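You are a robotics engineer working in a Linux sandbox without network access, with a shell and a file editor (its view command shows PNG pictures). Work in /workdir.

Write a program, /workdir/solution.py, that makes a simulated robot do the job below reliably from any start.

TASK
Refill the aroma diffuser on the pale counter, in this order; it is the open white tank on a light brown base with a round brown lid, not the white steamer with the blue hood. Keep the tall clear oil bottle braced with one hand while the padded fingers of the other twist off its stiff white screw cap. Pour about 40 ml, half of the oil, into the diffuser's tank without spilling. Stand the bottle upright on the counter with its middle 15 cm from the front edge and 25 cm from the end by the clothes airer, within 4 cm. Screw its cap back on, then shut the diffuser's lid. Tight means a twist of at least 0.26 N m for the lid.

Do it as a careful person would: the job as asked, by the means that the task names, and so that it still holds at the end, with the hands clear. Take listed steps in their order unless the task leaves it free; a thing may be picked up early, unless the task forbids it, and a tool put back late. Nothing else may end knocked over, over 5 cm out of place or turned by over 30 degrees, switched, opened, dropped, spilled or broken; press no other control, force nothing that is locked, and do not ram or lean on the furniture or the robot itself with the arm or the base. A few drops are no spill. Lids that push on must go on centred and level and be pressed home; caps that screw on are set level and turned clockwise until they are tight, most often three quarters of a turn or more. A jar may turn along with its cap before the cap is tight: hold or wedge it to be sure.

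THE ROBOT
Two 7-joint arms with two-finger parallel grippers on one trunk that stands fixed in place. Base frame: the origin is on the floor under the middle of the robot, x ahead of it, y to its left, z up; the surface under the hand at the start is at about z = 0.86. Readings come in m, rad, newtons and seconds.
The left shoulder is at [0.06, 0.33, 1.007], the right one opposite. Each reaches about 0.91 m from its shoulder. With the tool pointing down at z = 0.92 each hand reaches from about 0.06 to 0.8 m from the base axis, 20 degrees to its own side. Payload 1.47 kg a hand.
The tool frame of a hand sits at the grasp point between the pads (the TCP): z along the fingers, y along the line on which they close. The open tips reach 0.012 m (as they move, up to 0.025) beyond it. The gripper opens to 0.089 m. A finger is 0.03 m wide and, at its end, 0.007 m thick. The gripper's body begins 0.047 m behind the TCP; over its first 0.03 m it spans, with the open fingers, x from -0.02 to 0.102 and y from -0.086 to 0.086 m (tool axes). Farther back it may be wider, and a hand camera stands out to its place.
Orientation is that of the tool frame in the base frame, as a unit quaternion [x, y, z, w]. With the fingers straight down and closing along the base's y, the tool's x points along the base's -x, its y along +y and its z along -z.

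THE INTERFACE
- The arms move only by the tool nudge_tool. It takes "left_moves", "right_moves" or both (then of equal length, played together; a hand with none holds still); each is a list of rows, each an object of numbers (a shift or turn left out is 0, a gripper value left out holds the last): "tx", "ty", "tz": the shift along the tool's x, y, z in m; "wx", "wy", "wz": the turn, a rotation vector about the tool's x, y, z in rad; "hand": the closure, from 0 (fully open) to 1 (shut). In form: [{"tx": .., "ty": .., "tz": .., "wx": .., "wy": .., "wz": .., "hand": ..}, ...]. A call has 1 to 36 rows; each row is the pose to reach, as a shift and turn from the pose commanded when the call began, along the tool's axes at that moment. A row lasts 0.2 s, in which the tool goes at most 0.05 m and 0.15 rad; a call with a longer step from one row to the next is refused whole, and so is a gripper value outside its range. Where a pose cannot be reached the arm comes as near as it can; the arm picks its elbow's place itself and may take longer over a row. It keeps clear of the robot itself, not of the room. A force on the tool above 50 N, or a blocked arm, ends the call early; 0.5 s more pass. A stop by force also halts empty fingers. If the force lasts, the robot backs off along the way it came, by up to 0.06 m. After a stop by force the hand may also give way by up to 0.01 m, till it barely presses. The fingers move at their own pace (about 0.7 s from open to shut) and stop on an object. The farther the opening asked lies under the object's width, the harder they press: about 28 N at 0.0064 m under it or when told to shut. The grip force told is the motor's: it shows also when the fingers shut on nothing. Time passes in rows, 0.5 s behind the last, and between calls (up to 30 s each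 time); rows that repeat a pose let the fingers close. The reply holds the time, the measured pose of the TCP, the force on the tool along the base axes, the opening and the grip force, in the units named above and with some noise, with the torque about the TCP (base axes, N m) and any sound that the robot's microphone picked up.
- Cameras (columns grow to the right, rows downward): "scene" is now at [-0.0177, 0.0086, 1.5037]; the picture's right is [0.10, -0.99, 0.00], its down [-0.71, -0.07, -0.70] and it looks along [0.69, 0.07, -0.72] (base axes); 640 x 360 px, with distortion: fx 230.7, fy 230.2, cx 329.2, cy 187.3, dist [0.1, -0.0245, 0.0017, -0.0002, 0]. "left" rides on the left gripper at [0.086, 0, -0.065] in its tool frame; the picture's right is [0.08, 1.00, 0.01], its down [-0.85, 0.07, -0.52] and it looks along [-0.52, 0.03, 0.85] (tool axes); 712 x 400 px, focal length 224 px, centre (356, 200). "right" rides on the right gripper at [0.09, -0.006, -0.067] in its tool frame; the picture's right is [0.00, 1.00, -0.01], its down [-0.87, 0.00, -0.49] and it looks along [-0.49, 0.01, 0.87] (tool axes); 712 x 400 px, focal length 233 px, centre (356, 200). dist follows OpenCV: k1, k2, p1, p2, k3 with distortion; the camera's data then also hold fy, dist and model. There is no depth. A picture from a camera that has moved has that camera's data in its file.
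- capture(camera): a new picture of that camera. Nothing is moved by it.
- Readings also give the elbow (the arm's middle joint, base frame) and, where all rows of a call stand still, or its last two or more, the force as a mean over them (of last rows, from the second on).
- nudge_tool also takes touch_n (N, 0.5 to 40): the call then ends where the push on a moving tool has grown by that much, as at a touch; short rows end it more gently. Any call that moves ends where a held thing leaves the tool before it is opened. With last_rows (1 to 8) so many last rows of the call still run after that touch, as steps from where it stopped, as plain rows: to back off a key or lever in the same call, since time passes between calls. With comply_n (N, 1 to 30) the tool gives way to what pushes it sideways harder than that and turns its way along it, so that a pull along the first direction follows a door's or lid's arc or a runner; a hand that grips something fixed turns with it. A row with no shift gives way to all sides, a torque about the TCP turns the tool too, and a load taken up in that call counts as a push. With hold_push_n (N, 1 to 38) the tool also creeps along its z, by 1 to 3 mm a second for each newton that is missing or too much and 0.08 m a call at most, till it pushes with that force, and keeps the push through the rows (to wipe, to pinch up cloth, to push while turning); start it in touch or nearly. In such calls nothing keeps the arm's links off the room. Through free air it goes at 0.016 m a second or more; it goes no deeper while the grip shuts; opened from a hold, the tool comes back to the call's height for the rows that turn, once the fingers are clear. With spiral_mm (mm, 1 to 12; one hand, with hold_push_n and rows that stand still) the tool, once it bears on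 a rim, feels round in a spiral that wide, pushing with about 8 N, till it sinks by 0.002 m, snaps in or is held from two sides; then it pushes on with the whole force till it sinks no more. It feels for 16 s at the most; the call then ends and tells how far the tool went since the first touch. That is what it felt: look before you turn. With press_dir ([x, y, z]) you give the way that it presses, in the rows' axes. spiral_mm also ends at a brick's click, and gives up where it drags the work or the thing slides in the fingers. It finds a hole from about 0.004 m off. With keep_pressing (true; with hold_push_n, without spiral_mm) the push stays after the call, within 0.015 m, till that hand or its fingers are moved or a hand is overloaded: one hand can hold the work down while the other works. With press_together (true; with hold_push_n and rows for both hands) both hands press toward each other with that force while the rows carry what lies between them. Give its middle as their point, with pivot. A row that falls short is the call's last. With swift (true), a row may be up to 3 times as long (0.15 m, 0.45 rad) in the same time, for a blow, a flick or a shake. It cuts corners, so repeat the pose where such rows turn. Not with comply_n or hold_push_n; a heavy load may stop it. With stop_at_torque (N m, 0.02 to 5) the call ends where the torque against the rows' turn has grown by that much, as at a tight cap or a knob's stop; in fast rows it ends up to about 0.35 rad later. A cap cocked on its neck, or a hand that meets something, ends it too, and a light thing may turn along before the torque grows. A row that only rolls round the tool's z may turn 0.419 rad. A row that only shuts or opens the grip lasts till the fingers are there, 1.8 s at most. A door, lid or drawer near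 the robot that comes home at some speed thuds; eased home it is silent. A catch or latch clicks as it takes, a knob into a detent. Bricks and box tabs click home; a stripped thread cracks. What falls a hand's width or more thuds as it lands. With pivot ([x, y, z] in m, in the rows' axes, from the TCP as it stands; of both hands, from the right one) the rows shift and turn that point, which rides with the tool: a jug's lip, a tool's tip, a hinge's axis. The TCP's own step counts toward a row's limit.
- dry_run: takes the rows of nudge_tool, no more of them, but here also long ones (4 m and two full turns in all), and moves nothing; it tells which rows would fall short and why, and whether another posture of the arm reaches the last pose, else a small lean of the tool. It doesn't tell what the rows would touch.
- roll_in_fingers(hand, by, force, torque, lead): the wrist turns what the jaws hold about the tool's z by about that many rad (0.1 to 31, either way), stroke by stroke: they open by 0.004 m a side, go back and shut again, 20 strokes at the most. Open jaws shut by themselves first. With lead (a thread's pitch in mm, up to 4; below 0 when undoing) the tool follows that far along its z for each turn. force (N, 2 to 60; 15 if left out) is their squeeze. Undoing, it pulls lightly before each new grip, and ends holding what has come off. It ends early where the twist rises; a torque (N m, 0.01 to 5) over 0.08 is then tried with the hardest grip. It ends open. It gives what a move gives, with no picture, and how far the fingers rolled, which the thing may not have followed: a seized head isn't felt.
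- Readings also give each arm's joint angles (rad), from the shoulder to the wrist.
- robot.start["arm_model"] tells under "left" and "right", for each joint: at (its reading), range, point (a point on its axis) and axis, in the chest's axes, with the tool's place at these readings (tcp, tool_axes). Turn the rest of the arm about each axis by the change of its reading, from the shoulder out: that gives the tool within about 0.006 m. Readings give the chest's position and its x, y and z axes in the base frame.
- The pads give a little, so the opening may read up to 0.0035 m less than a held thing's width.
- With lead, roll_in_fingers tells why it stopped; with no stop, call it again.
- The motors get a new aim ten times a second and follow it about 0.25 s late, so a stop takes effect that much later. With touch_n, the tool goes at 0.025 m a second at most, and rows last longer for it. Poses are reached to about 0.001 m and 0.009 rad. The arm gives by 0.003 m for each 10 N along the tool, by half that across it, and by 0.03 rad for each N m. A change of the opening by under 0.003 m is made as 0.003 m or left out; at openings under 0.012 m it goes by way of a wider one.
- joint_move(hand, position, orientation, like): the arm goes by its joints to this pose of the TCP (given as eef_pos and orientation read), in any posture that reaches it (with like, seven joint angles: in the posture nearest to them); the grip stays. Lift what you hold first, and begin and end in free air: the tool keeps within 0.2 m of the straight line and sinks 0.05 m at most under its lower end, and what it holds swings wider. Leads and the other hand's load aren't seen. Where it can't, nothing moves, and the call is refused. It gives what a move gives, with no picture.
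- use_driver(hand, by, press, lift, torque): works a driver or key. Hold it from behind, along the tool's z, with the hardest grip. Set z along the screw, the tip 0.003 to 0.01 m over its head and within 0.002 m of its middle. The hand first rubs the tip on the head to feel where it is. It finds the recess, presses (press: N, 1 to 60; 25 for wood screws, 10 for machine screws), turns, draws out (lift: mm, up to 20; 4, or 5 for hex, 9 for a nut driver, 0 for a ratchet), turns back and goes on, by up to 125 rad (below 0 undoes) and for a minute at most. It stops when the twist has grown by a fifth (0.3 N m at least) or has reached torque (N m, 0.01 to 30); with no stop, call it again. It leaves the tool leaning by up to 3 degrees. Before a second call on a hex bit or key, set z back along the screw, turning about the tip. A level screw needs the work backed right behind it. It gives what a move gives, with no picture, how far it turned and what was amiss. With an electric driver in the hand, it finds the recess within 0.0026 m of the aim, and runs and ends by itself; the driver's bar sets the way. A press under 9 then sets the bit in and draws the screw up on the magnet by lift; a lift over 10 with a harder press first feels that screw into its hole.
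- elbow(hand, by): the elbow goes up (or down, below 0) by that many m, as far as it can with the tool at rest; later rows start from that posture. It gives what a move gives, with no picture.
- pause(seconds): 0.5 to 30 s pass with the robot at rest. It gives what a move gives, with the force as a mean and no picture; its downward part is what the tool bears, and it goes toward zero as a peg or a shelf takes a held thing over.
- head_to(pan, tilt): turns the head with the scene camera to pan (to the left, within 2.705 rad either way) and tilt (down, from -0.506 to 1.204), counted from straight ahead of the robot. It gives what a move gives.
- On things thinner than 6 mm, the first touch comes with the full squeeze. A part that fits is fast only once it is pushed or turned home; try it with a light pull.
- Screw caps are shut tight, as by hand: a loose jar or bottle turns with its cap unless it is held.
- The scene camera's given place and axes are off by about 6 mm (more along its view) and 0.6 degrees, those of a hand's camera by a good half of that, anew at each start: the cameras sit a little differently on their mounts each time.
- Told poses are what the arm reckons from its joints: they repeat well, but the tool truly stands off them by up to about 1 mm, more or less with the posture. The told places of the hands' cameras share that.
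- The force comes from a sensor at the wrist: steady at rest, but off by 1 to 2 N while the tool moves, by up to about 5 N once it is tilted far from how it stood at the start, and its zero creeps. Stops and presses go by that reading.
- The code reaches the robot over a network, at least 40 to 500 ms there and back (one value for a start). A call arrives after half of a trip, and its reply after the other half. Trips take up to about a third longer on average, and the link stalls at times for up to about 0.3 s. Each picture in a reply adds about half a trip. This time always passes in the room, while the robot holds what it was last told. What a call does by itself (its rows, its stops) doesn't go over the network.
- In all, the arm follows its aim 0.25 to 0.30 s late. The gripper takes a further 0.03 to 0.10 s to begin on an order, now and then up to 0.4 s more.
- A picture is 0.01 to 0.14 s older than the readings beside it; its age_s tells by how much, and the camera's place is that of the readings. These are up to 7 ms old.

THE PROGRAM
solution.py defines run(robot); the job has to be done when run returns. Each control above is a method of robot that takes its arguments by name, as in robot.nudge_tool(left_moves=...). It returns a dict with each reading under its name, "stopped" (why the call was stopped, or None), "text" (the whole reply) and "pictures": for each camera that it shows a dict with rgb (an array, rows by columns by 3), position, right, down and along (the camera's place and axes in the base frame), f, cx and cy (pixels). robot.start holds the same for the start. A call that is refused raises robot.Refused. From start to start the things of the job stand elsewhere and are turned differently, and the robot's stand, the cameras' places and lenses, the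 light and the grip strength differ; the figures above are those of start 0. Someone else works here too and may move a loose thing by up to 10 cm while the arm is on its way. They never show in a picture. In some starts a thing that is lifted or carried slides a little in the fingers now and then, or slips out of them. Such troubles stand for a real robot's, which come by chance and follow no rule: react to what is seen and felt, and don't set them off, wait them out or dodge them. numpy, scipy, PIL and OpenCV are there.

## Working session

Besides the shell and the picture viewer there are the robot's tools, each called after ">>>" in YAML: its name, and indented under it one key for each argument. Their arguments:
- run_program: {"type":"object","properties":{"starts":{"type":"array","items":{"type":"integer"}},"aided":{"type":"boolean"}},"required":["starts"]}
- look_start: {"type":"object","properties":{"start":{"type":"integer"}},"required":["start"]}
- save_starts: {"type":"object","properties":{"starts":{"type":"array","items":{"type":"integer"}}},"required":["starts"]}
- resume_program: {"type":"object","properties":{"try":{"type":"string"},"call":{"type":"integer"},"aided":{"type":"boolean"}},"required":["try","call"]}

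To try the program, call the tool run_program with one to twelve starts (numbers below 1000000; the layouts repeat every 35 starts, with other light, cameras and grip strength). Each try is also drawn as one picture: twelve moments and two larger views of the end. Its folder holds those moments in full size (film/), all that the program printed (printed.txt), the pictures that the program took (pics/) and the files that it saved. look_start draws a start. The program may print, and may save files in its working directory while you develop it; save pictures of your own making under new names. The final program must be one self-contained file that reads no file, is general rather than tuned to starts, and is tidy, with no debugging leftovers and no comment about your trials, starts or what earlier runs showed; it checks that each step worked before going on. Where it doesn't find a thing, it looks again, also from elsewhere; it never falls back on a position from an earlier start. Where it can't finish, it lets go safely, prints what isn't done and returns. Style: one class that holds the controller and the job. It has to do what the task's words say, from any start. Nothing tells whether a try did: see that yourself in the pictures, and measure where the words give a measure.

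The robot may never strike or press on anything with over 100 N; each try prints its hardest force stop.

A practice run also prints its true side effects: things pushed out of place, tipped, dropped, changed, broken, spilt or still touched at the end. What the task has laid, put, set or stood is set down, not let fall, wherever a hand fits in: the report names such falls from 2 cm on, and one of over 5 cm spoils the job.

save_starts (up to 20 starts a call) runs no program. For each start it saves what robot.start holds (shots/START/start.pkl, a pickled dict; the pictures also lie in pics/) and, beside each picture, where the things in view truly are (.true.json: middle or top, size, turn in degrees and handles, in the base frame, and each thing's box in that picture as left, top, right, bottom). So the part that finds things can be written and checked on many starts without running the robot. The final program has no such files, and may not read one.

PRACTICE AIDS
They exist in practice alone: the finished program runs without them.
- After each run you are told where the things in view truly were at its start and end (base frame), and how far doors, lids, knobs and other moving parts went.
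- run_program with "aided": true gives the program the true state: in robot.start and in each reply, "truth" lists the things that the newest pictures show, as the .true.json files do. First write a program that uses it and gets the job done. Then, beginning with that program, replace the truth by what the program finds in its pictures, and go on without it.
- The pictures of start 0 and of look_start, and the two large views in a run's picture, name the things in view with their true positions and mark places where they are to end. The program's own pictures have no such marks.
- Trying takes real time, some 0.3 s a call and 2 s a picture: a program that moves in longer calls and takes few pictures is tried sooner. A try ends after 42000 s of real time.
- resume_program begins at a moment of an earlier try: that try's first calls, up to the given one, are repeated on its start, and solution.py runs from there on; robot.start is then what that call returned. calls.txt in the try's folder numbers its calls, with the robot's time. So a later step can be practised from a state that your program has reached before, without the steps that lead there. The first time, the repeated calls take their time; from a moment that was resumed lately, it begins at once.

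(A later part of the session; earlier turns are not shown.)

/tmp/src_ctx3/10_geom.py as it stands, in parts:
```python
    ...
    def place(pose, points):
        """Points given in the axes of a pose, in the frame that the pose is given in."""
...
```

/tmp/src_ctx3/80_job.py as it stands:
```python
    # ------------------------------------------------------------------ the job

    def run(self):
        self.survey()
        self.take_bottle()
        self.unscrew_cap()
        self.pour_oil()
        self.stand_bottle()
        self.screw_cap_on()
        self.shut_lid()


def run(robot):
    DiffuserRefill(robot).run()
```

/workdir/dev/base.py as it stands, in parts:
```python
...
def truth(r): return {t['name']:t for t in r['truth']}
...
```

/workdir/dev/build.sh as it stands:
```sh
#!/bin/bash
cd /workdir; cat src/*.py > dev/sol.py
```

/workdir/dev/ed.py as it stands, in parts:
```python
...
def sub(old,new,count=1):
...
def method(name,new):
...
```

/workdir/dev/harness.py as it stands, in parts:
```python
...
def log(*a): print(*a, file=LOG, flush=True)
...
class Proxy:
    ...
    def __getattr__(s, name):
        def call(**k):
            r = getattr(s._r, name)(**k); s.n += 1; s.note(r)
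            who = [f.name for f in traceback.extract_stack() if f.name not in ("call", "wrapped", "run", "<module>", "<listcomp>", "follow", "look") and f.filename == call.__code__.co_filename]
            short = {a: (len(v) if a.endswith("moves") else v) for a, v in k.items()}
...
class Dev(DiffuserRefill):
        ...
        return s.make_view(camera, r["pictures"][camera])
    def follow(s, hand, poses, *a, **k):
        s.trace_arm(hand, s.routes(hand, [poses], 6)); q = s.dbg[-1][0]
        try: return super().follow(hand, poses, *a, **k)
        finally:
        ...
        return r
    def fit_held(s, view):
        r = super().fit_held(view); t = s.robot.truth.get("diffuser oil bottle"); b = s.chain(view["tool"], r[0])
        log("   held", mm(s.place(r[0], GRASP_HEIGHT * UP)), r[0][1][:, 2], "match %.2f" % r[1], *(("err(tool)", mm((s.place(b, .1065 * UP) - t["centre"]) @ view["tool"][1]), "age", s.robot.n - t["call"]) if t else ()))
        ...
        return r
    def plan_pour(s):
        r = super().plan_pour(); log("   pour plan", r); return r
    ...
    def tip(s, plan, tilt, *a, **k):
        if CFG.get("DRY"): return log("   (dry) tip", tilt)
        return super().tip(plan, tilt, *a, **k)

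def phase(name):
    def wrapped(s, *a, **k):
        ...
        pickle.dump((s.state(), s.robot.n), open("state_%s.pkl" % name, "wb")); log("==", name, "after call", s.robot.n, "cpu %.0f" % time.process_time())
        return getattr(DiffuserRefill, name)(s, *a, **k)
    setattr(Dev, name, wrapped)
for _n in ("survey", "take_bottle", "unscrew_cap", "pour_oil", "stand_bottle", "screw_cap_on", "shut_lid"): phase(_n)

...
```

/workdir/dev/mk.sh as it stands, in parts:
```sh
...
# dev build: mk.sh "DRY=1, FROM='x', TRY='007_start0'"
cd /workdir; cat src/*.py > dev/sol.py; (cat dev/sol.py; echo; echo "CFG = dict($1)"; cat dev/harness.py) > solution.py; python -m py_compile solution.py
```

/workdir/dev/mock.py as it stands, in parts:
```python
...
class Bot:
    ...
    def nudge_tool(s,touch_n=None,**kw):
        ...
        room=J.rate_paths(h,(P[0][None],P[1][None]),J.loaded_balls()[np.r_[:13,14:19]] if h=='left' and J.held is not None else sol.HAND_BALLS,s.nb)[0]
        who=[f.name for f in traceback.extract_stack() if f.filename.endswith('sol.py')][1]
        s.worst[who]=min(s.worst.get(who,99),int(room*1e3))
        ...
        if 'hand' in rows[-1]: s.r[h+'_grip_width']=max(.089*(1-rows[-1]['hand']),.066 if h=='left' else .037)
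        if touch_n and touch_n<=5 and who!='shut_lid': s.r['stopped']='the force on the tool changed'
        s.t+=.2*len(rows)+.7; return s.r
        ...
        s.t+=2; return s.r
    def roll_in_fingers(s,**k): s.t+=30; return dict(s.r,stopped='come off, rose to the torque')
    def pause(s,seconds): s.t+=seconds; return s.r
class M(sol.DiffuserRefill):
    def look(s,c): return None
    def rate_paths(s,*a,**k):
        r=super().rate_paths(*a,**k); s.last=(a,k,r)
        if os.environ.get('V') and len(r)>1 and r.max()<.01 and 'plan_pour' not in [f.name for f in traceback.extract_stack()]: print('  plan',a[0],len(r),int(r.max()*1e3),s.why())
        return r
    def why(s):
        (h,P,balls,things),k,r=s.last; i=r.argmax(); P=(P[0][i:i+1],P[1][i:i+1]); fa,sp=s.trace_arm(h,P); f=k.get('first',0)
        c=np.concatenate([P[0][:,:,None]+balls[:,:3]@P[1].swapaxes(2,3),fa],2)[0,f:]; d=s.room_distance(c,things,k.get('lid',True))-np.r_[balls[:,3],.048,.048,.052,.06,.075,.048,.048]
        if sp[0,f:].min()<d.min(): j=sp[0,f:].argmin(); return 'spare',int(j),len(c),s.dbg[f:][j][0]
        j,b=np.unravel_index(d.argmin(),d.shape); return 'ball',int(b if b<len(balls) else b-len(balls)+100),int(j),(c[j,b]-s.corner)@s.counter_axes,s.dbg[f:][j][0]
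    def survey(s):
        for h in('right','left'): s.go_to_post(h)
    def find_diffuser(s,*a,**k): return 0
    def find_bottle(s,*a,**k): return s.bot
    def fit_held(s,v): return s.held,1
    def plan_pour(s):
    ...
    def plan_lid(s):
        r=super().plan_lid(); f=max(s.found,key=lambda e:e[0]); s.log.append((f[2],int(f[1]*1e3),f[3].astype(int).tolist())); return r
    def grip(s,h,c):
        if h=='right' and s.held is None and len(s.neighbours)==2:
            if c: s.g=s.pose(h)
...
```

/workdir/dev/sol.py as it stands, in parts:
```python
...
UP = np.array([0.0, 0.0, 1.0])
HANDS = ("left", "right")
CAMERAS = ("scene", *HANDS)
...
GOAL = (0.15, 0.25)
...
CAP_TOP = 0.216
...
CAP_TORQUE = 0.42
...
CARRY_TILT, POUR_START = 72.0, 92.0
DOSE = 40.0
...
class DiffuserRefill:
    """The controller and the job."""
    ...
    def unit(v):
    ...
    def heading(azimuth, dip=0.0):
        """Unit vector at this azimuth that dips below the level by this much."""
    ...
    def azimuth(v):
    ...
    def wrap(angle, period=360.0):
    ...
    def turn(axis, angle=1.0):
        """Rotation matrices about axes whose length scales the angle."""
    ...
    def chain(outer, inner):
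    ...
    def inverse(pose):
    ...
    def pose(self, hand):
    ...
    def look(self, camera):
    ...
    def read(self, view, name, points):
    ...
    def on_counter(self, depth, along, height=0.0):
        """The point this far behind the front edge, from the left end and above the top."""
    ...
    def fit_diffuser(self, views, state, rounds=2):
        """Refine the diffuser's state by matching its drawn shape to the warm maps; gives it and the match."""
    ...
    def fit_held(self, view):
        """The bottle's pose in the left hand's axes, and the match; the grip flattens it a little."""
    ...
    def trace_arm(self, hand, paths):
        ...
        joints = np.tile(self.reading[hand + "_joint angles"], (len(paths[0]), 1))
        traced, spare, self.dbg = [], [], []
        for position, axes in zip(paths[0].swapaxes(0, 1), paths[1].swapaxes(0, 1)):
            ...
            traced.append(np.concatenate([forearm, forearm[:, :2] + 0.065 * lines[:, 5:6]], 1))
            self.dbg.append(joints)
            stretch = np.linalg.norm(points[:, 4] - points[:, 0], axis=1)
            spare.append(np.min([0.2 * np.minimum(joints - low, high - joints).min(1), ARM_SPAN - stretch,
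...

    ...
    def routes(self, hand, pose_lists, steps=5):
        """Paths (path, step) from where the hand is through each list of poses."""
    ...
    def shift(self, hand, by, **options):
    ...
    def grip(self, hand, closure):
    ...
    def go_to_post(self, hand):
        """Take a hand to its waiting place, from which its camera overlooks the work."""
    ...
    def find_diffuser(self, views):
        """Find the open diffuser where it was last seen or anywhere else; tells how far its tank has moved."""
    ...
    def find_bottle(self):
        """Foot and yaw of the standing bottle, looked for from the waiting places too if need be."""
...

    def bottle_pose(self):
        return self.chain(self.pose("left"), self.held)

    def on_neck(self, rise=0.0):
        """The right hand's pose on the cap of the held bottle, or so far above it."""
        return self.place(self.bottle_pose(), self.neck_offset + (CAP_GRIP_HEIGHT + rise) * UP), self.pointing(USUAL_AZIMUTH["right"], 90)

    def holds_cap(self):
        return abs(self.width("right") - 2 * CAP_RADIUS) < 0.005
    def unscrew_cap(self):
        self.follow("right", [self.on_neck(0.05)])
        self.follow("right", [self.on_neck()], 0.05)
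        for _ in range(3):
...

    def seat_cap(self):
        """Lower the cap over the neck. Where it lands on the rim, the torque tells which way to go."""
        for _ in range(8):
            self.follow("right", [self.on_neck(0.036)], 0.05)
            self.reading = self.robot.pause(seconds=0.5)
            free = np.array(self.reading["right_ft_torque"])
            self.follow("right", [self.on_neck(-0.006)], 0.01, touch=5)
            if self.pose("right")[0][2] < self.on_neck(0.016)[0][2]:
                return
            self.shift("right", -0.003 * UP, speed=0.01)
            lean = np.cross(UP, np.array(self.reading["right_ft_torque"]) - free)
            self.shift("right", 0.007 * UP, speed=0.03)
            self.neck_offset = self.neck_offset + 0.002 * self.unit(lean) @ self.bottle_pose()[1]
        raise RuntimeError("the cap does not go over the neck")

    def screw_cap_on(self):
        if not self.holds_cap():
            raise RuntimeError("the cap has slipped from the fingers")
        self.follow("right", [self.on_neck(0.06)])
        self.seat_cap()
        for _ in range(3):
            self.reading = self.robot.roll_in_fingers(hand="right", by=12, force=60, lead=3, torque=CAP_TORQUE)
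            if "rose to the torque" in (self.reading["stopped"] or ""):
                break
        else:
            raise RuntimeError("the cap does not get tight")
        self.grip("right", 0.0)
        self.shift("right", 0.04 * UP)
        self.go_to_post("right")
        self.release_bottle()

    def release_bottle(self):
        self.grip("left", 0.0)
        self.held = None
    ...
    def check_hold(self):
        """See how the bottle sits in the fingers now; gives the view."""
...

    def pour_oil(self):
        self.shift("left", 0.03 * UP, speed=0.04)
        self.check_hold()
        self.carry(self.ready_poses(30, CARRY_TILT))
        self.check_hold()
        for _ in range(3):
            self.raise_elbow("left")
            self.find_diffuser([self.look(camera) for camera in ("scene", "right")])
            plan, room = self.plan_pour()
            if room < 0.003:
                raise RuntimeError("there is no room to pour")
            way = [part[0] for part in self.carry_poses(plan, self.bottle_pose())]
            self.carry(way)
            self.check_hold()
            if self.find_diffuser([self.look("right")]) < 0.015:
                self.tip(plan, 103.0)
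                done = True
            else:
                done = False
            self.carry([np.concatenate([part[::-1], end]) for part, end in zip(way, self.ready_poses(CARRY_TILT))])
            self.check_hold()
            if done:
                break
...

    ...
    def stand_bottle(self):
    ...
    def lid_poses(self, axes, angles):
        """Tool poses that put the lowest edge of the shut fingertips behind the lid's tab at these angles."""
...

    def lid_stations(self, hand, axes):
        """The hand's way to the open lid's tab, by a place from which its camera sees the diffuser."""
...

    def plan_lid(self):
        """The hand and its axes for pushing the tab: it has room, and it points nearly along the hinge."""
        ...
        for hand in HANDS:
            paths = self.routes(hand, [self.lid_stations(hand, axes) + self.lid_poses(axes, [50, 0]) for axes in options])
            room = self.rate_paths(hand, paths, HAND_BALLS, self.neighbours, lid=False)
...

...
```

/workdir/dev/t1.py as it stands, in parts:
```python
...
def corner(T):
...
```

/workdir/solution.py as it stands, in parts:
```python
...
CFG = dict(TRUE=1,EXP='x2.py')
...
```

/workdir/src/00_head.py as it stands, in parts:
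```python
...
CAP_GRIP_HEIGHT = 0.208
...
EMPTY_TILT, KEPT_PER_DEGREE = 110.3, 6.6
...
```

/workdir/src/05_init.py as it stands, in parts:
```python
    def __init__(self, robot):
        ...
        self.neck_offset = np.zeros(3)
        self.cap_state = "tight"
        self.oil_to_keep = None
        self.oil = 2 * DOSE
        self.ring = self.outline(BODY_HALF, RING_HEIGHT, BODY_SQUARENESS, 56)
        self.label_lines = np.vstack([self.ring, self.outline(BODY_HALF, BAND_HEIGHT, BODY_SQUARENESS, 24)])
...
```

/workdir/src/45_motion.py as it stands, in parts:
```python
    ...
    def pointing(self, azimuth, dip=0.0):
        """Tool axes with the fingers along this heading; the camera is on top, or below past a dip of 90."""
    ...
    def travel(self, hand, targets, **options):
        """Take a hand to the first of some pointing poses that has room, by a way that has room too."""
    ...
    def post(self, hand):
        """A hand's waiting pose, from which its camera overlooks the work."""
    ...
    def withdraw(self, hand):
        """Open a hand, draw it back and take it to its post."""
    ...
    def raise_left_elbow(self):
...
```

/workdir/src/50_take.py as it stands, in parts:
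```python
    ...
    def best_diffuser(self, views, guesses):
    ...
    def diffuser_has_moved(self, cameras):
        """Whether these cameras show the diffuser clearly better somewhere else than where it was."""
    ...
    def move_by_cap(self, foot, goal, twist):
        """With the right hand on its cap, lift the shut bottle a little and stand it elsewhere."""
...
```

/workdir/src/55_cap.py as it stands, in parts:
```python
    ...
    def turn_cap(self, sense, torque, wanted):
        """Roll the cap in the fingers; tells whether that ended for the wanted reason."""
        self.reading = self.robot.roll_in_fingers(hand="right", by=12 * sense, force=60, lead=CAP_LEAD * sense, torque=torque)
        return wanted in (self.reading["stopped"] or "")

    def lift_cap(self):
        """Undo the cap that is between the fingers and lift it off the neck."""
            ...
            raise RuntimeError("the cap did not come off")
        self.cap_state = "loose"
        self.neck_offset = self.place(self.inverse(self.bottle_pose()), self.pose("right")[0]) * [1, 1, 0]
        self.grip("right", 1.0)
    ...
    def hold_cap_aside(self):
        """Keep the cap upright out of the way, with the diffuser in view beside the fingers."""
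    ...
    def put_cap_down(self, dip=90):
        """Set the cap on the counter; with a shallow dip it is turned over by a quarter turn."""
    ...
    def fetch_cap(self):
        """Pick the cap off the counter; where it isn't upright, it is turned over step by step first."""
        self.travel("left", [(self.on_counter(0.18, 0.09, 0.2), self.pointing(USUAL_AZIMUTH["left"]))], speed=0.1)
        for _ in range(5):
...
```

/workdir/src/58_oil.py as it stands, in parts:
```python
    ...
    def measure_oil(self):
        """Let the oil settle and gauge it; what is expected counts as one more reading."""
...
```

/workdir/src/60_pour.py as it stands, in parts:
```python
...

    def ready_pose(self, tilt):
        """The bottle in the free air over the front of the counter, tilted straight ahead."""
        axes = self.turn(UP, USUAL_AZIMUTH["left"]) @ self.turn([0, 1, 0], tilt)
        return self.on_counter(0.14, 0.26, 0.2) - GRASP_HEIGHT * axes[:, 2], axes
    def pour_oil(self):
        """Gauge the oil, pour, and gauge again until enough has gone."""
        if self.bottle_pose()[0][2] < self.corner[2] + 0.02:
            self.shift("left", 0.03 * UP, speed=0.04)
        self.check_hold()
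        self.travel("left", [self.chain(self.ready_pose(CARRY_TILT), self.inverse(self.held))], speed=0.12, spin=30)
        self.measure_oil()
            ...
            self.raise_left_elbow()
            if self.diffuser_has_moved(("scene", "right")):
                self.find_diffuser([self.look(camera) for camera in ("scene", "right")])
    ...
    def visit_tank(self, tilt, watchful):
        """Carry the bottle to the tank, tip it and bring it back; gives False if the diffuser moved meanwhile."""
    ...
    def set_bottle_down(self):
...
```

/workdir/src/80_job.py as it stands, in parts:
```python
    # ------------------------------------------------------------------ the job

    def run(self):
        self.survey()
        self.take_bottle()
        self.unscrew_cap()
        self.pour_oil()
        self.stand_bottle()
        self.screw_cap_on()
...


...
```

```bash
cd /workdir/dev && python - <<'E'
from ed import *
method('diffuser_has_moved','''
    def differs(self, state):
        """Whether a state is too far from the diffuser's for both to be the same."""
        return np.linalg.norm(state[:2] - self.diffuser[:2]) > 0.02 or abs(self.wrap(state[3] - self.diffuser[3])) > 15

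    def update_diffuser(self, cameras):
        """Find the diffuser anew in a clear view; tells whether it has moved."""
        known = self.diffuser
        self.find_diffuser([self.look(camera) for camera in cameras])
        if self.differs(known):
            return True
        self.diffuser = known
        return False

    def diffuser_seems_moved(self):
        """Whether the diffuser, which an arm may partly hide, shows clearly better somewhere else."""
        views = [self.look("scene"), self.look("right")]
        state, match = self.best_diffuser(views, [self.diffuser])
        return self.differs(state) and match > max(self.fit_diffuser(views, self.diffuser, 0)[1] + 0.1, 0.3)
''')
method('pour_oil','''
    def pour_oil(self):
        """Gauge the oil, pour, and gauge again until enough has gone."""
        if self.bottle_pose()[0][2] < self.corner[2] + 0.02:
            self.shift("left", 0.03 * UP, speed=0.04)
        self.check_hold()
        self.travel("left", [self.chain(self.ready_pose(), self.inverse(self.held))], speed=0.12, spin=30)
        self.measure_oil()
        if self.oil_to_keep is None:
            self.oil_to_keep = self.oil - (DOSE + self.oil / 2) / 2
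        tilt, tipped = EMPTY_TILT - self.oil_to_keep / KEPT_PER_DEGREE, True
        for _ in range(5):
            if self.oil < self.oil_to_keep + 5:
                return
            self.raise_left_elbow()
            false_alarm = not self.update_diffuser(("scene", "right")) and not tipped
            tipped = self.visit_tank(tilt, watchful=not false_alarm)
            if tipped:
                self.measure_oil()
                tilt += np.clip((self.oil - self.oil_to_keep) / KEPT_PER_DEGREE, 0, 2)
        raise RuntimeError("too little oil has gone into the tank")
''')
sub('def ready_pose(self, tilt):','def ready_pose(self):'); sub('@ self.turn([0, 1, 0], tilt)','@ self.turn([0, 1, 0], CARRY_TILT)')
method('unscrew_cap','''
    def grip_at_neck(self):
        """Close the right hand where the cap sits on the bottle; tells whether it is there."""
        self.withdraw("right")
        self.travel("right", [self.on_neck(0, 0.05)])
        self.follow("right", [self.on_neck(0)], 0.05)
        self.grip("right", 1.0)
        if not self.holds_cap():
            self.withdraw("right")
        return self.holds_cap()

    def unscrew_cap(self):
        """Take the cap off. If it had come loose before and isn't on the neck, it has fallen and is fetched later."""
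        if self.grip_at_neck():
            self.lift_cap()
        elif self.cap_state == "tight":
            raise RuntimeError("the fingers missed the cap")
        self.hold_cap_aside()
        self.cap_state = "off"
''')
method('seat_cap','''
    def seat_cap(self):
        """Lower the cap over the neck. Where it lands on the rim, the torque tells which way to go."""
        twist, offset = 90, self.neck_offset
        self.travel("right", [self.on_neck(twist, 0.05)], speed=0.12)
        for _ in range(8):
            self.follow("right", [self.on_neck(twist, 0.042)], 0.05, rest=3)
            free = np.array(self.reading["right_ft_torque"])
            self.follow("right", [self.on_neck(twist, -0.014)], 0.01, touch=5)
            if not self.holds_cap():
                raise RuntimeError("the cap has slipped from the fingers")
            if self.pose("right")[0][2] < self.on_neck(twist, 0.013)[0][2]:
                self.cap_state, self.cap_turn = "loose", 0.0
                return
            self.shift("right", -0.005 * UP, speed=0.01, rest=3)
            lean = np.cross(UP, np.array(self.reading["right_ft_torque"]) - free)
            self.shift("right", 0.01 * UP, speed=0.03)
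            self.neck_offset = self.neck_offset + 0.002 * self.unit(lean) @ self.bottle_pose()[1]
        self.neck_offset = offset
        self.shift("right", 0.03 * UP)
        self.put_cap_down()
        raise RuntimeError("the cap does not go over the neck")
''')
method('screw_cap_on','''
    def screw_cap_on(self):
        """Seat the cap and turn it tight; one that binds too early sits askew and is taken off again."""
        if self.cap_state == "off" and self.holds_cap():
            self.seat_cap()
        elif not self.grip_at_neck():
            self.cap_state = "off"
            self.stand_bottle()
            self.seat_cap()
        if not self.turn_cap(1, CAP_TORQUE, "rose to the torque"):
            raise RuntimeError("the cap does not get tight")
        if self.cap_turn < 2.5:
            self.lift_cap()
            self.cap_state = "off"
            raise RuntimeError("the cap sits askew")
        self.cap_state, self.held = "tight", None
        self.neighbours.append((self.on_counter(*GOAL), 0.045, CAP_TOP))
''')
sub('''        return wanted in (self.reading["stopped"] or "")''','''        self.cap_turn += self.reading["fingers rolled"]
        return wanted in (self.reading["stopped"] or "")''')
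sub('''        self.cap_state = "loose"
        self.neck_offset''','''        self.cap_state, self.cap_turn = "loose", 0.0
        self.neck_offset''')
sub('''                self.cap_state, self.cap_turn = "loose", 0.0
                return''','''                self.cap_state = "loose"
                return''')
sub('        self.cap_state = "tight"\n        self.oil_to_keep = None\n        self.oil = 2 * DOSE\n','        self.cap_state, self.cap_turn = "tight", 0.0\n        self.oil, self.oil_to_keep = 2 * DOSE, None\n')
sub('''        self.travel("left", [(self.on_counter(0.18, 0.09, 0.2)''','''        self.lift_bottle()
        self.travel("left", [(self.on_counter(0.18, 0.09, 0.2)''')
sub('''        if self.bottle_pose()[0][2] < self.corner[2] + 0.02:
            self.shift("left", 0.03 * UP, speed=0.04)
        self.check_hold()
''','''        self.lift_bottle()
''')
sub('''    def bottle_pose(self):''','''    def lift_bottle(self):
        if self.bottle_pose()[0][2] < self.corner[2] + 0.02:
            self.shift("left", 0.04 * UP, speed=0.04)
        self.check_hold()

    def bottle_pose(self):''')
method('shut_lid','''
    def inspect_lid(self):
        """Take both hands clear and see the lid; tells whether it is shut."""
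        for hand in HANDS[::-1]:
            self.withdraw(hand)
        self.find_diffuser([self.look(camera) for camera in CAMERAS], lid_angles=(0, 40))
        return self.diffuser[4] < 5

    def shut_lid(self):
        """Push the lid down by its tab with shut fingertips, and press it lightly on the rim."""
        if self.inspect_lid():
            return
        room, hand, axes = self.plan_lid()
        if room < -0.005:
            raise RuntimeError("the lid is out of reach")
        lookout = self.lid_stations(axes)[0]
        self.follow(hand, [lookout])
        planned = self.diffuser
        self.find_diffuser([self.look(camera) for camera in HANDS])
        if self.differs(planned):
            raise RuntimeError("the diffuser has moved")
        self.grip(hand, 1.0)
        self.follow(hand, self.lid_stations(axes)[1:2])
        if not self.follow(hand, self.lid_poses(axes, np.linspace(self.diffuser[4] + 12, 8, 14)), 0.04, touch=6):
            self.follow(hand, self.lid_poses(axes, [0, -6]), 0.008, touch=5)
        clear = [(self.pose(hand)[0] + rise * UP - 0.01 * self.heading(self.diffuser[3]), axes) for rise in (0.02, 0.12)]
        self.follow(hand, [*clear, lookout], 0.1)
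        self.follow(hand, [self.post(hand)])
        if not self.inspect_lid():
            raise RuntimeError("the lid is still open")
''')
sub('def lid_stations(self, hand, axes):','def lid_stations(self, axes):'); sub('self.lid_stations(hand, axes) +','self.lid_stations(axes) +')
open('/workdir/src/80_job.py','w').write('''    # ------------------------------------------------------------------ the job

    def check_bottle_place(self):
        """See that the bottle still stands at its place, and put it back there if it has been moved."""
        goal = self.on_counter(*GOAL)
        for _ in range(3):
            self.withdraw("right")
            foot, _ = self.find_bottle()
            if np.linalg.norm(foot - goal) < 0.025:
                return
            self.move_by_cap(foot, goal, 0)
        raise RuntimeError("the bottle stands too far from its place")

    def let_go(self):
        """Set down what the hands hold and take them clear, as far as that can be done."""
        for hand in HANDS[::-1]:
            try:
                if hand == "right" and self.cap_state == "off" and self.holds_cap():
                    self.put_cap_down()
                if hand == "left" and self.held and self.bottle_pose()[0][2] > self.corner[2] + 0.01:
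                    self.set_bottle_down()
                self.withdraw(hand)
            except (RuntimeError, self.robot.Refused) as trouble:
                print(f"The {hand} hand could not be taken clear: {trouble}")

    def attempt(self, step):
        """Do a step, anew from where things are if it goes wrong; gives the last trouble if it never works."""
        for _ in range(4):
            try:
                return step()
            except (RuntimeError, self.robot.Refused) as error:
                trouble = str(error)
        return trouble

    def run(self):
        steps = (("find the things", self.survey), ("brace the bottle", self.take_bottle),
                 ("unscrew the cap", self.unscrew_cap), ("pour the oil", self.pour_oil),
                 ("stand the bottle", self.stand_bottle), ("screw the cap on", self.screw_cap_on),
                 ("shut the lid", self.shut_lid), ("check the bottle's place", self.check_bottle_place))
        for index, (_, step) in enumerate(steps):
            trouble = self.attempt(step)
            if trouble:
                self.let_go()
                print(f"Not done: {', '.join(name for name, _ in steps[index:])}. Reason: {trouble}")
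                return
        print(f"Done; about {self.oil:.0f} ml of oil are left in the bottle.")


def run(robot):
    DiffuserRefill(robot).run()
''')
# harness / mock
s=open('harness.py').read()
s=s.replace('''    def fit_held(s, view):
        r = super().fit_held(view)''','''    def fit_held(s, view, guess):
        r = super().fit_held(view, guess)''')
s=s.replace('''    def plan_pour(s):''','''    def gauge_oil(s, view):
        r = super().gauge_oil(view); log("   gauge", r); return None if CFG.get("DRY") else r
    def spot_cap(s, view):
        r = super().spot_cap(view); log("   cap", r, s.robot.truth.get("lid")); return r
    def diffuser_seems_moved(s):
        r = super().diffuser_seems_moved()
        if r: log("   ALARM")
        return r
    def plan_pour(s):''')
s=s.replace('''        if CFG.get("DRY"): return log("   (dry) tip", tilt)
''','''        log("   tip", tilt)
        if CFG.get("DRY"): s.oil = s.oil_to_keep; return
''')
s=s.replace('''        return getattr(DiffuserRefill, name)(s, *a, **k)
''','''        try: return getattr(DiffuserRefill, name)(s, *a, **k)
        except (RuntimeError, s.robot.Refused) as e: log("TROUBLE", name, str(e)[:150]); raise
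''')
s=s.replace('"screw_cap_on", "shut_lid"): phase','"screw_cap_on", "shut_lid", "check_bottle_place"): phase').replace('"follow", "look")','"follow", "look", "attempt", "<genexpr>")')
s=s.replace('''        s.trace_arm(hand, s.routes(hand, [poses], 6)); q = s.dbg[-1][0]
''','''        s.trace_arm(hand, s.routes(hand, [poses], 6)); q = s.dbg[0]
''').replace('''    def follow(s, hand''','''    def arm_frames(s, hand, joints):
        s.dbg = joints; return super().arm_frames(hand, joints)
    def follow(s, hand''')
open('harness.py','w').write(s)
sub('traced, spare, self.dbg = [], [], []','traced, spare = [], []'); sub('            self.dbg.append(joints)\n','')
s=open('mock.py').read()
s=s.replace('''    def look(s,c): return None
''','''    def look(s,c): return None
    def arm_frames(s,h,q): s.qs.append(q); return super().arm_frames(h,q)
    def trace_arm(s,h,P):
        s.qs=[]; r=super().trace_arm(h,P); s.dbg=s.qs[3::4]; return r
    def gauge_oil(s,v): return None
    def diffuser_seems_moved(s): return False
    def inspect_lid(s):
        super().inspect_lid(); s.n=getattr(s,'n',0)+1; return s.n>1
    def check_bottle_place(s): pass
    def attempt(s,step): step()
''').replace("for h in('right','left'): s.go_to_post(h)","for h in('right','left'): s.follow(h,[s.post(h)])\n        s.raise_left_elbow()").replace('def fit_held(s,v): return s.held,1','def fit_held(s,v,g): return g,1')
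s=s.replace("f=max(s.found,key=lambda e:e[0]); s.log.append((f[2],int(f[1]*1e3),f[3].astype(int).tolist()))","s.log.append((r[1],int(r[0]*1e3),int(s.wrap(s.azimuth(r[2][:,1])+90-s.diffuser[3])),int(np.degrees(np.arcsin(-r[2][2,2])))))")
s=s.replace("return dict(s.r,stopped='come off, rose to the torque')","return {**s.r,'stopped':'come off, rose to the torque','fingers rolled':4}")
s=s.replace("f.filename.endswith('sol.py')][1]","f.filename.endswith('sol.py')][1]").replace("and who!='shut_lid'","and who!='shut_lid'")
s=s.replace("    def grip(s,h,c):\n        if h=='right' and s.held is None and len(s.neighbours)==2:","    def grip(s,h,c):\n        if h=='right' and s.held is None and len(s.neighbours)==2:")
open('mock.py','w').write(s)
E
./build.sh; (python mock.py $(seq 0 17) > /tmp/m1 2>&1 & python mock.py $(seq 18 34) > /tmp/m2 2>&1; wait); cat /tmp/m1 /tmp/m2 | cut -c1-170
```

```text
Traceback (most recent call last):
  File "/workdir/dev/mock.py", line 73, in <module>
    try: J.run()
         ~~~~~^^
  File "/workdir/dev/sol.py", line 1250, in run
    trouble = self.attempt(step)
  File "/workdir/dev/mock.py", line 42, in attempt
    def attempt(s,step): step()
                         ~~~~^^
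  File "/workdir/dev/sol.py", line 899, in unscrew_cap
    self.hold_cap_aside()
    ~~~~~~~~~~~~~~~~~~~^^
  File "/workdir/dev/sol.py", line 905, in hold_cap_aside
    self.travel("right", [(place, self.pointing(self.azimuth(self.diffuser[:3] - place) + 135, 90))], speed=0.12, spin=90)
    ~~~~~~~~~~~^^^^^^^^^^^^^^^^^^^^^^^^^^^^^^^^^^^^^^^^^^^^^^^^^^^^^^^^^^^^^^^^^^^^^^^^^^^^^^^^^^^^^^^^^^^^^^^^^^^^^^^^^^^
  File "/workdir/dev/sol.py", line 660, in travel
    self.follow(hand, list(zip(paths[0][best], paths[1][best])), **options)
    ~~~~~~~~~~~^^^^^^^^^^^^^^^^^^^^^^^^^^^^^^^^^^^^^^^^^^^^^^^^^^^^^^^^^^^^
  File "/workdir/dev/sol.py", line 610, in follow
    self.reading = self.robot.nudge_tool(**{hand + "_moves": rows}, **({"touch_n": touch} if touch else {}))
                   ~~~~~~~~~~~~~~~~~~~~~^^^^^^^^^^^^^^^^^^^^^^^^^^^^^^^^^^^^^^^^^^^^^^^^^^^^^^^^^^^^^^^^^^^^
  File "/workdir/dev/mock.py", line 11, in nudge_tool
    assert np.linalg.norm(np.diff(np.vstack([[0,0,0],A[:,:3]]),axis=0),axis=1).max()<=.05 and (R[:-1].inv()*R[1:]).magnitude().max()<=(.15 if np.abs(A[:,:5]).max()>0 else
           ^^^^^^^^^^^^^^^^^^^^^^^^^^^^^^^^^^^^^^^^^^^^^^^^^^^^^^^^^^^^^^^^^^^^^^^^^^^^^^^^^^^^^^^^^^^^^^^^^^^^^^^^^^^^^^^^^^^^^^^^^^^^^^^^^^^^^^^^^^^^^^^^^^^^^^^^^^^^^^^
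AssertionError
Traceback (most recent call last):
  File "/workdir/dev/mock.py", line 73, in <module>
    try: J.run()
         ~~~~~^^
  File "/workdir/dev/sol.py", line 1250, in run
    trouble = self.attempt(step)
  File "/workdir/dev/mock.py", line 42, in attempt
    def attempt(s,step): step()
                         ~~~~^^
  File "/workdir/dev/sol.py", line 899, in unscrew_cap
    self.hold_cap_aside()
    ~~~~~~~~~~~~~~~~~~~^^
  File "/workdir/dev/sol.py", line 905, in hold_cap_aside
    self.travel("right", [(place, self.pointing(self.azimuth(self.diffuser[:3] - place) + 135, 90))], speed=0.12, spin=90)
    ~~~~~~~~~~~^^^^^^^^^^^^^^^^^^^^^^^^^^^^^^^^^^^^^^^^^^^^^^^^^^^^^^^^^^^^^^^^^^^^^^^^^^^^^^^^^^^^^^^^^^^^^^^^^^^^^^^^^^^
  File "/workdir/dev/sol.py", line 660, in travel
    self.follow(hand, list(zip(paths[0][best], paths[1][best])), **options)
    ~~~~~~~~~~~^^^^^^^^^^^^^^^^^^^^^^^^^^^^^^^^^^^^^^^^^^^^^^^^^^^^^^^^^^^^
  File "/workdir/dev/sol.py", line 610, in follow
    self.reading = self.robot.nudge_tool(**{hand + "_moves": rows}, **({"touch_n": touch} if touch else {}))
                   ~~~~~~~~~~~~~~~~~~~~~^^^^^^^^^^^^^^^^^^^^^^^^^^^^^^^^^^^^^^^^^^^^^^^^^^^^^^^^^^^^^^^^^^^^
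  File "/workdir/dev/mock.py", line 11, in nudge_tool
    assert np.linalg.norm(np.diff(np.vstack([[0,0,0],A[:,:3]]),axis=0),axis=1).max()<=.05 and (R[:-1].inv()*R[1:]).magnitude().max()<=(.15 if np.abs(A[:,:5]).max()>0 else
           ^^^^^^^^^^^^^^^^^^^^^^^^^^^^^^^^^^^^^^^^^^^^^^^^^^^^^^^^^^^^^^^^^^^^^^^^^^^^^^^^^^^^^^^^^^^^^^^^^^^^^^^^^^^^^^^^^^^^^^^^^^^^^^^^^^^^^^^^^^^^^^^^^^^^^^^^^^^^^^^
AssertionError
```

```bash
cd /workdir/dev && python - <<'E'
from ed import *
sub(', speed=0.12, spin=90)',', speed=0.12)')
method('on_neck','''
    def on_neck(self, rise=0.0):
        """The right hand's pose on the cap of the held bottle, or so far above it."""
        return self.place(self.bottle_pose(), self.neck_offset + (CAP_GRIP_HEIGHT + rise) * UP), self.pointing(140, 90)
''')
sub('self.on_neck(0, 0.05)','self.on_neck(0.05)'); sub('self.on_neck(0)','self.on_neck()'); sub('on_neck(twist, ','on_neck(',0)
sub('twist, offset = 90, self.neck_offset','offset = self.neck_offset')
E
cat > mall.sh <<'E'
cd /workdir/dev; ./build.sh; (python mock.py $(seq 0 17) > /tmp/m1 2>&1 & python mock.py $(seq 18 34) > /tmp/m2 2>&1; wait); cat /tmp/m1 /tmp/m2 | grep -v "^Done\|^ *[~^]*$" | cut -c1-170 | tail -40
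E
bash mall.sh
```

```text
Traceback (most recent call last):
  File "/workdir/dev/mock.py", line 73, in <module>
    try: J.run()
  File "/workdir/dev/sol.py", line 1249, in run
    trouble = self.attempt(step)
  File "/workdir/dev/mock.py", line 42, in attempt
    def attempt(s,step): step()
  File "/workdir/dev/sol.py", line 1095, in pour_oil
    tipped = self.visit_tank(tilt, watchful=not false_alarm)
  File "/workdir/dev/sol.py", line 1112, in visit_tank
    if watchful and self.diffuser_has_moved(("scene", "right")):
AttributeError: 'M' object has no attribute 'diffuser_has_moved'. Did you mean: 'diffuser_seems_moved'?
18 74 [59, 13, 48, 15] [('pour',2,[-113,42,52,0,8,1,-7,12]),'thereisnoroomtopour']
Traceback (most recent call last):
  File "/workdir/dev/mock.py", line 73, in <module>
    try: J.run()
  File "/workdir/dev/sol.py", line 1249, in run
    trouble = self.attempt(step)
  File "/workdir/dev/mock.py", line 42, in attempt
    def attempt(s,step): step()
  File "/workdir/dev/sol.py", line 1095, in pour_oil
    tipped = self.visit_tank(tilt, watchful=not false_alarm)
  File "/workdir/dev/sol.py", line 1112, in visit_tank
    if watchful and self.diffuser_has_moved(("scene", "right")):
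AttributeError: 'M' object has no attribute 'diffuser_has_moved'. Did you mean: 'diffuser_seems_moved'?
```

```bash
cd /workdir/dev && python - <<'E'
from ed import *
sub('self.diffuser_has_moved(("scene", "right"))','self.diffuser_seems_moved()')
E
bash mall.sh
```

```text
0 222 [59, 18, 36, 21, 4, 7, 4] [('reset',[0.0,-0.0],43),('pour',21,[-13,-90,42,0,12,0,0,0]),('right',25,90,50)]
1 202 [32, 19, 59, 14, 4, 37, 4] [('pour',22,[-1,-90,42,0,12,0,0,0]),('left',20,-48,50)]
2 201 [59, 18, 17, 20, 4, 24, 4] [('pour',20,[-13,-90,45,0,12,0,0,0]),('left',26,-90,10)]
4 222 [56, 18, 47, 21, 4, 1, -136] [('reset',[-4.0,-0.0],-35),('pour',22,[-21,-90,42,0,12,0,0,0]),('right',32,125,59)]
5 220 [59, 18, 59, 20, 4, 19, 4] [('reset',[-4.0,0.0],15),('pour',20,[-21,-90,45,0,12,0,0,0]),('left',28,-55,50)]
6 202 [59, 18, 59, 21, 4, 3, 3] [('pour',22,[-11,-90,42,0,12,0,0,0]),('right',28,111,50)]
7 132 [59, 18, 59, 14, 4] [('reset',[0.0,0.0],-38),('pour',15,[10,-52,100,0,12,0,0,0]),'therighthandhasnoroomtomove']
8 224 [59, 18, 59, 21, 4, 25, 4] [('reset',[-0.0,0.0],-39),('pour',21,[36,-19,42,0,12,0,0,0]),('right',17,-90,40)]
9 197 [26, 18, 59, 19, 4, 31, 4] [('pour',21,[-16,-70,42,0,12,0,0,0]),('right',25,104,50)]
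10 61 [31, 15, 59] ['therighthandhasnoroomtomove']
11 201 [59, 18, 59, 21, 4, -3, -3] [('pour',21,[3,0,42,0,12,0,0,0]),('right',28,-97,59)]
12 223 [14, 11, 0, 21, 4, 7, 4] [('reset',[-0.0,-0.0],-33),('pour',21,[0,-90,42,0,12,0,0,0]),('left',37,-90,20)]
13 187 [59, 19, 40, 20, 4, 13, 4] [('reset',[-0.0,0.0],38),('pour',20,[-37,-90,45,0,12,0,0,0]),'thelefthandhasnoroomtomove']
14 82 [59, 19, 59] [('reset',[-8.0,-4.0],0),'therighthandhasnoroomtomove']
15 221 [59, 19, 59, 18, 4, 24, 4] [('reset',[-0.0,-0.0],21),('pour',21,[-13,-90,42,0,12,0,0,0]),('right',27,90,59)]
16 201 [32, 18, 22, 21, 4, 12, 4] [('pour',21,[-2,-90,42,0,12,0,0,0]),('left',27,-76,20)]
17 222 [59, 18, 49, 21, 4, 0, 0] [('reset',[-0.0,-0.0],18),('pour',22,[-9,-90,42,0,12,0,0,0]),('right',24,76,29)]
18 74 [59, 13, 48, 15] [('pour',2,[-113,42,52,0,8,1,-7,12]),'thereisnoroomtopour']
19 201 [59, 18, 59, 21, 4, 22, 4] [('pour',21,[-11,-90,42,0,12,0,0,0]),('right',19,83,50)]
20 202 [59, 18, 59, 16, 4, 52, 4] [('pour',22,[-18,-90,42,0,12,0,0,0]),('right',57,90,59)]
21 224 [59, 18, 27, 21, 4, 33, 4] [('reset',[-0.0,-0.0],35),('pour',20,[48,-16,43,0,12,0,1,-2]),('right',29,-90,50)]
22 202 [20, 18, 59, 20, 4, 3, 4] [('pour',20,[-14,-90,45,0,12,0,0,0]),('left',18,-111,10)]
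24 203 [21, 16, 49, 17, 4, 2, 2] [('pour',20,[19,-89,43,0,12,0,0,0]),('left',25,-111,40)]
26 203 [59, 18, 59, 21, 4, 22, 4] [('pour',22,[13,-90,42,0,12,0,0,0]),('right',19,90,40)]
27 191 [31, 18, 59, 20, 4, 38, 4] [('reset',[-0.0,0.0],21),('pour',20,[-9,-90,45,0,12,0,0,0]),('left',-5,-90,40),'thelidisoutofreach']
28 203 [35, 18, 0, 21, 4, 6, 4] [('pour',22,[11,-90,42,0,12,0,0,0]),('right',24,90,50)]
29 204 [59, 19, 59, 21, 4, 17, 4] [('pour',20,[40,-11,42,0,12,0,0,0]),('right',32,-90,40)]
30 201 [59, 18, 59, 19, 4, 14, -6] [('pour',20,[-4,-54,92,0,12,0,1,0]),('right',-1,-104,50)]
31 201 [50, 19, 59, 20, 4, 28, 4] [('pour',20,[-11,-90,42,0,12,0,0,0]),('right',34,90,50)]
32 202 [59, 18, 59, 19, 4, 13, 4] [('pour',19,[-8,-90,44,0,12,0,0,0]),('left',13,-76,40)]
33 197 [32, 18, 20, 6, 4, 23, 4] [('pour',21,[-48,0,42,0,12,0,2,3]),('left',36,90,50)]
34 199 [59, 18, 59, 17, 4, 23, -5] [('pour',17,[-46,35,100,0,12,0,0,1]),('left',2,125,20)]
```

```bash
cd /workdir/dev && V=1 python mock.py 7 10 14 13 4 11 27 30 2>&1 | grep -v "^Done" | cut -c1-170
```

```text
  plan left 5 0 ('spare', 10, 12, array([ 0.14,  0.39,  0.45,  2.3 ,  2.63,  1.06, -3.05]))
  plan left 12 5 ('ball', 13, 11, array([ 0.15, -0.25,  0.05]), array([ 0.61,  0.15, -0.71,  2.58,  1.61,  1.66, -2.69]))
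  plan right 12 -38 ('ball', 104, 11, array([-0.16, -0.52,  0.38]), array([ 1.58,  0.56, -1.09,  1.17,  0.49,  1.68, -1.82]))
7 132 [59, 18, 59, 14, 4] [('reset',[0.0,0.0],-38),('pour',15,[10,-52,100,0,12,0,0,0]),'therighthandhasnoroomtomove']
  plan right 12 -42 ('spare', 11, 12, array([ 0.61, -0.11, -0.34,  1.67, -0.04,  1.58,  3.05]))
10 61 [31, 15, 59] ['therighthandhasnoroomtomove']
  plan left 5 -37 ('ball', 9, 6, array([ 0.31, -0.3 ,  0.09]), array([ 0.37,  0.47, -0.22,  2.07,  1.9 ,  1.47, -2.54]))
  plan right 12 -14 ('ball', 104, 11, array([-0.16, -0.49,  0.34]), array([ 1.29,  0.96, -2.02,  1.44,  0.96,  2.01,  2.35]))
14 82 [59, 19, 59] [('reset',[-8.0,-4.0],0),'therighthandhasnoroomtomove']
  plan left 5 -30 ('ball', 9, 5, array([ 0.37, -0.31,  0.11]), array([ 0.08,  0.68,  0.24,  1.72,  1.31,  1.62, -2.37]))
  plan left 12 5 ('ball', 13, 11, array([ 0.15, -0.25,  0.05]), array([ 1.69, -0.39, -1.56,  2.75,  1.63,  1.13, -2.8 ]))
  plan left 12 -59 ('ball', 104, 11, array([-0.18, -0.18,  0.4 ]), array([ 1.88,  0.73, -2.34,  2.55,  1.61,  2.15, -2.16]))
13 187 [59, 19, 40, 20, 4, 13, 4] [('reset',[-0.0,0.0],38),('pour',20,[-37,-90,45,0,12,0,0,0]),'thelefthandhasnoroomtomove']
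  plan left 5 2 ('spare', 11, 12, array([-0.22,  0.23,  0.72,  2.57,  2.53,  1.15, -3.04]))
  plan left 12 5 ('ball', 13, 11, array([ 0.15, -0.25,  0.05]), array([ 1.05, -0.68, -1.43,  2.87,  1.03,  1.09, -2.53]))
  plan right 12 2 ('ball', 106, 10, array([ 0.01, -0.37,  0.49]), array([ 1.04,  0.27, -0.  ,  1.24,  0.  ,  1.63, -1.48]))
    shut_lid right -136 ('spare', 6, 20, array([ 0.79,  1.06,  0.44,  0.2 , -0.7 ,  1.43,  0.56]))
4 222 [56, 18, 47, 21, 4, 1, -136] [('reset',[-4.0,-0.0],-35),('pour',22,[-21,-90,42,0,12,0,0,0]),('right',32,125,59)]
  plan left 12 5 ('ball', 13, 11, array([ 0.15, -0.25,  0.05]), array([ 1.21, -0.54, -1.33,  2.86,  1.34,  1.1 , -2.66]))
  plan right 12 -3 ('ball', 106, 11, array([ 0.  , -0.35,  0.47]), array([ 1.15,  0.18, -0.15,  1.42,  0.03,  1.54, -1.45]))
    screw_cap_on right -3 ('ball', 106, 16, array([ 0.  , -0.35,  0.47]), array([ 1.15,  0.18, -0.16,  1.42,  0.03,  1.54, -1.45]))
    screw_cap_on right -3 ('ball', 106, 5, array([ 0.  , -0.35,  0.47]), array([ 1.15,  0.17, -0.16,  1.46,  0.03,  1.52, -1.45]))
    screw_cap_on right -3 ('ball', 106, 31, array([ 0.  , -0.35,  0.43]), array([ 1.16,  0.15, -0.16,  1.64,  0.02,  1.35, -1.45]))
    shut_lid right -3 ('ball', 106, 1, array([ 0.  , -0.35,  0.43]), array([ 1.16,  0.15, -0.16,  1.64,  0.02,  1.35, -1.45]))
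    shut_lid right -3 ('ball', 106, 0, array([ 0.  , -0.35,  0.43]), array([ 1.16,  0.15, -0.16,  1.63,  0.02,  1.36, -1.45]))
  plan left 234 0 ('ball', 104, 23, array([-0.01, -0.22,  0.33]), array([-1.93, -0.78,  2.15,  1.24,  0.76,  0.93, -0.25]))
11 201 [59, 18, 59, 21, 4, -3, -3] [('pour',21,[3,0,42,0,12,0,0,0]),('right',28,-97,59)]
  plan left 5 9 ('ball', 9, 10, array([ 0.33, -0.39,  0.06]), array([ 0.28,  0.66,  0.29,  1.82,  1.72,  1.24, -2.51]))
  plan left 12 5 ('ball', 13, 11, array([ 0.15, -0.25,  0.05]), array([ 1.05,  0.04, -0.86,  2.66,  1.83,  1.47, -2.69]))
  plan left 234 1 ('ball', 100, 24, array([ 0.2 , -0.29,  0.26]), array([ 0.8 ,  0.46, -0.09,  1.67, -0.54,  0.17,  0.66]))
  plan right 234 -54 ('ball', 104, 24, array([-0.18, -0.48,  0.39]), array([-1.16, -0.59,  1.45,  2.29, -0.01,  0.25,  0.82]))
27 191 [31, 18, 59, 20, 4, 38, 4] [('reset',[-0.0,0.0],21),('pour',20,[-9,-90,45,0,12,0,0,0]),('left',-5,-90,40),'thelidisoutofreach']
  plan left 12 5 ('ball', 13, 11, array([ 0.15, -0.25,  0.05]), array([ 1.46, -0.14, -1.26,  2.75,  1.79,  1.33, -2.75]))
  plan left 234 -54 ('ball', 103, 24, array([ 0.1 , -0.23,  0.21]), array([ 0.85,  1.12, -0.1 ,  0.83,  0.76, -0.03, -0.65]))
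  plan right 234 1 ('ball', 6, 24, array([ 0.56, -0.51,  0.26]), array([ 0.61,  0.51, -0.82,  1.53,  0.89,  1.02, -1.19]))
    shut_lid right -4 ('ball', 105, 23, array([ 0.3 , -0.52,  0.26]), array([-0.33,  0.31,  0.49,  1.84, -0.84,  0.49,  1.  ]))
    shut_lid right -6 ('ball', 2, 1, array([ 0.45, -0.53,  0.25]), array([-0.37,  0.28,  0.51,  1.83, -0.78,  0.51,  0.93]))
30 201 [59, 18, 59, 19, 4, 14, -6] [('pour',20,[-4,-54,92,0,12,0,1,0]),('right',-1,-104,50)]
```

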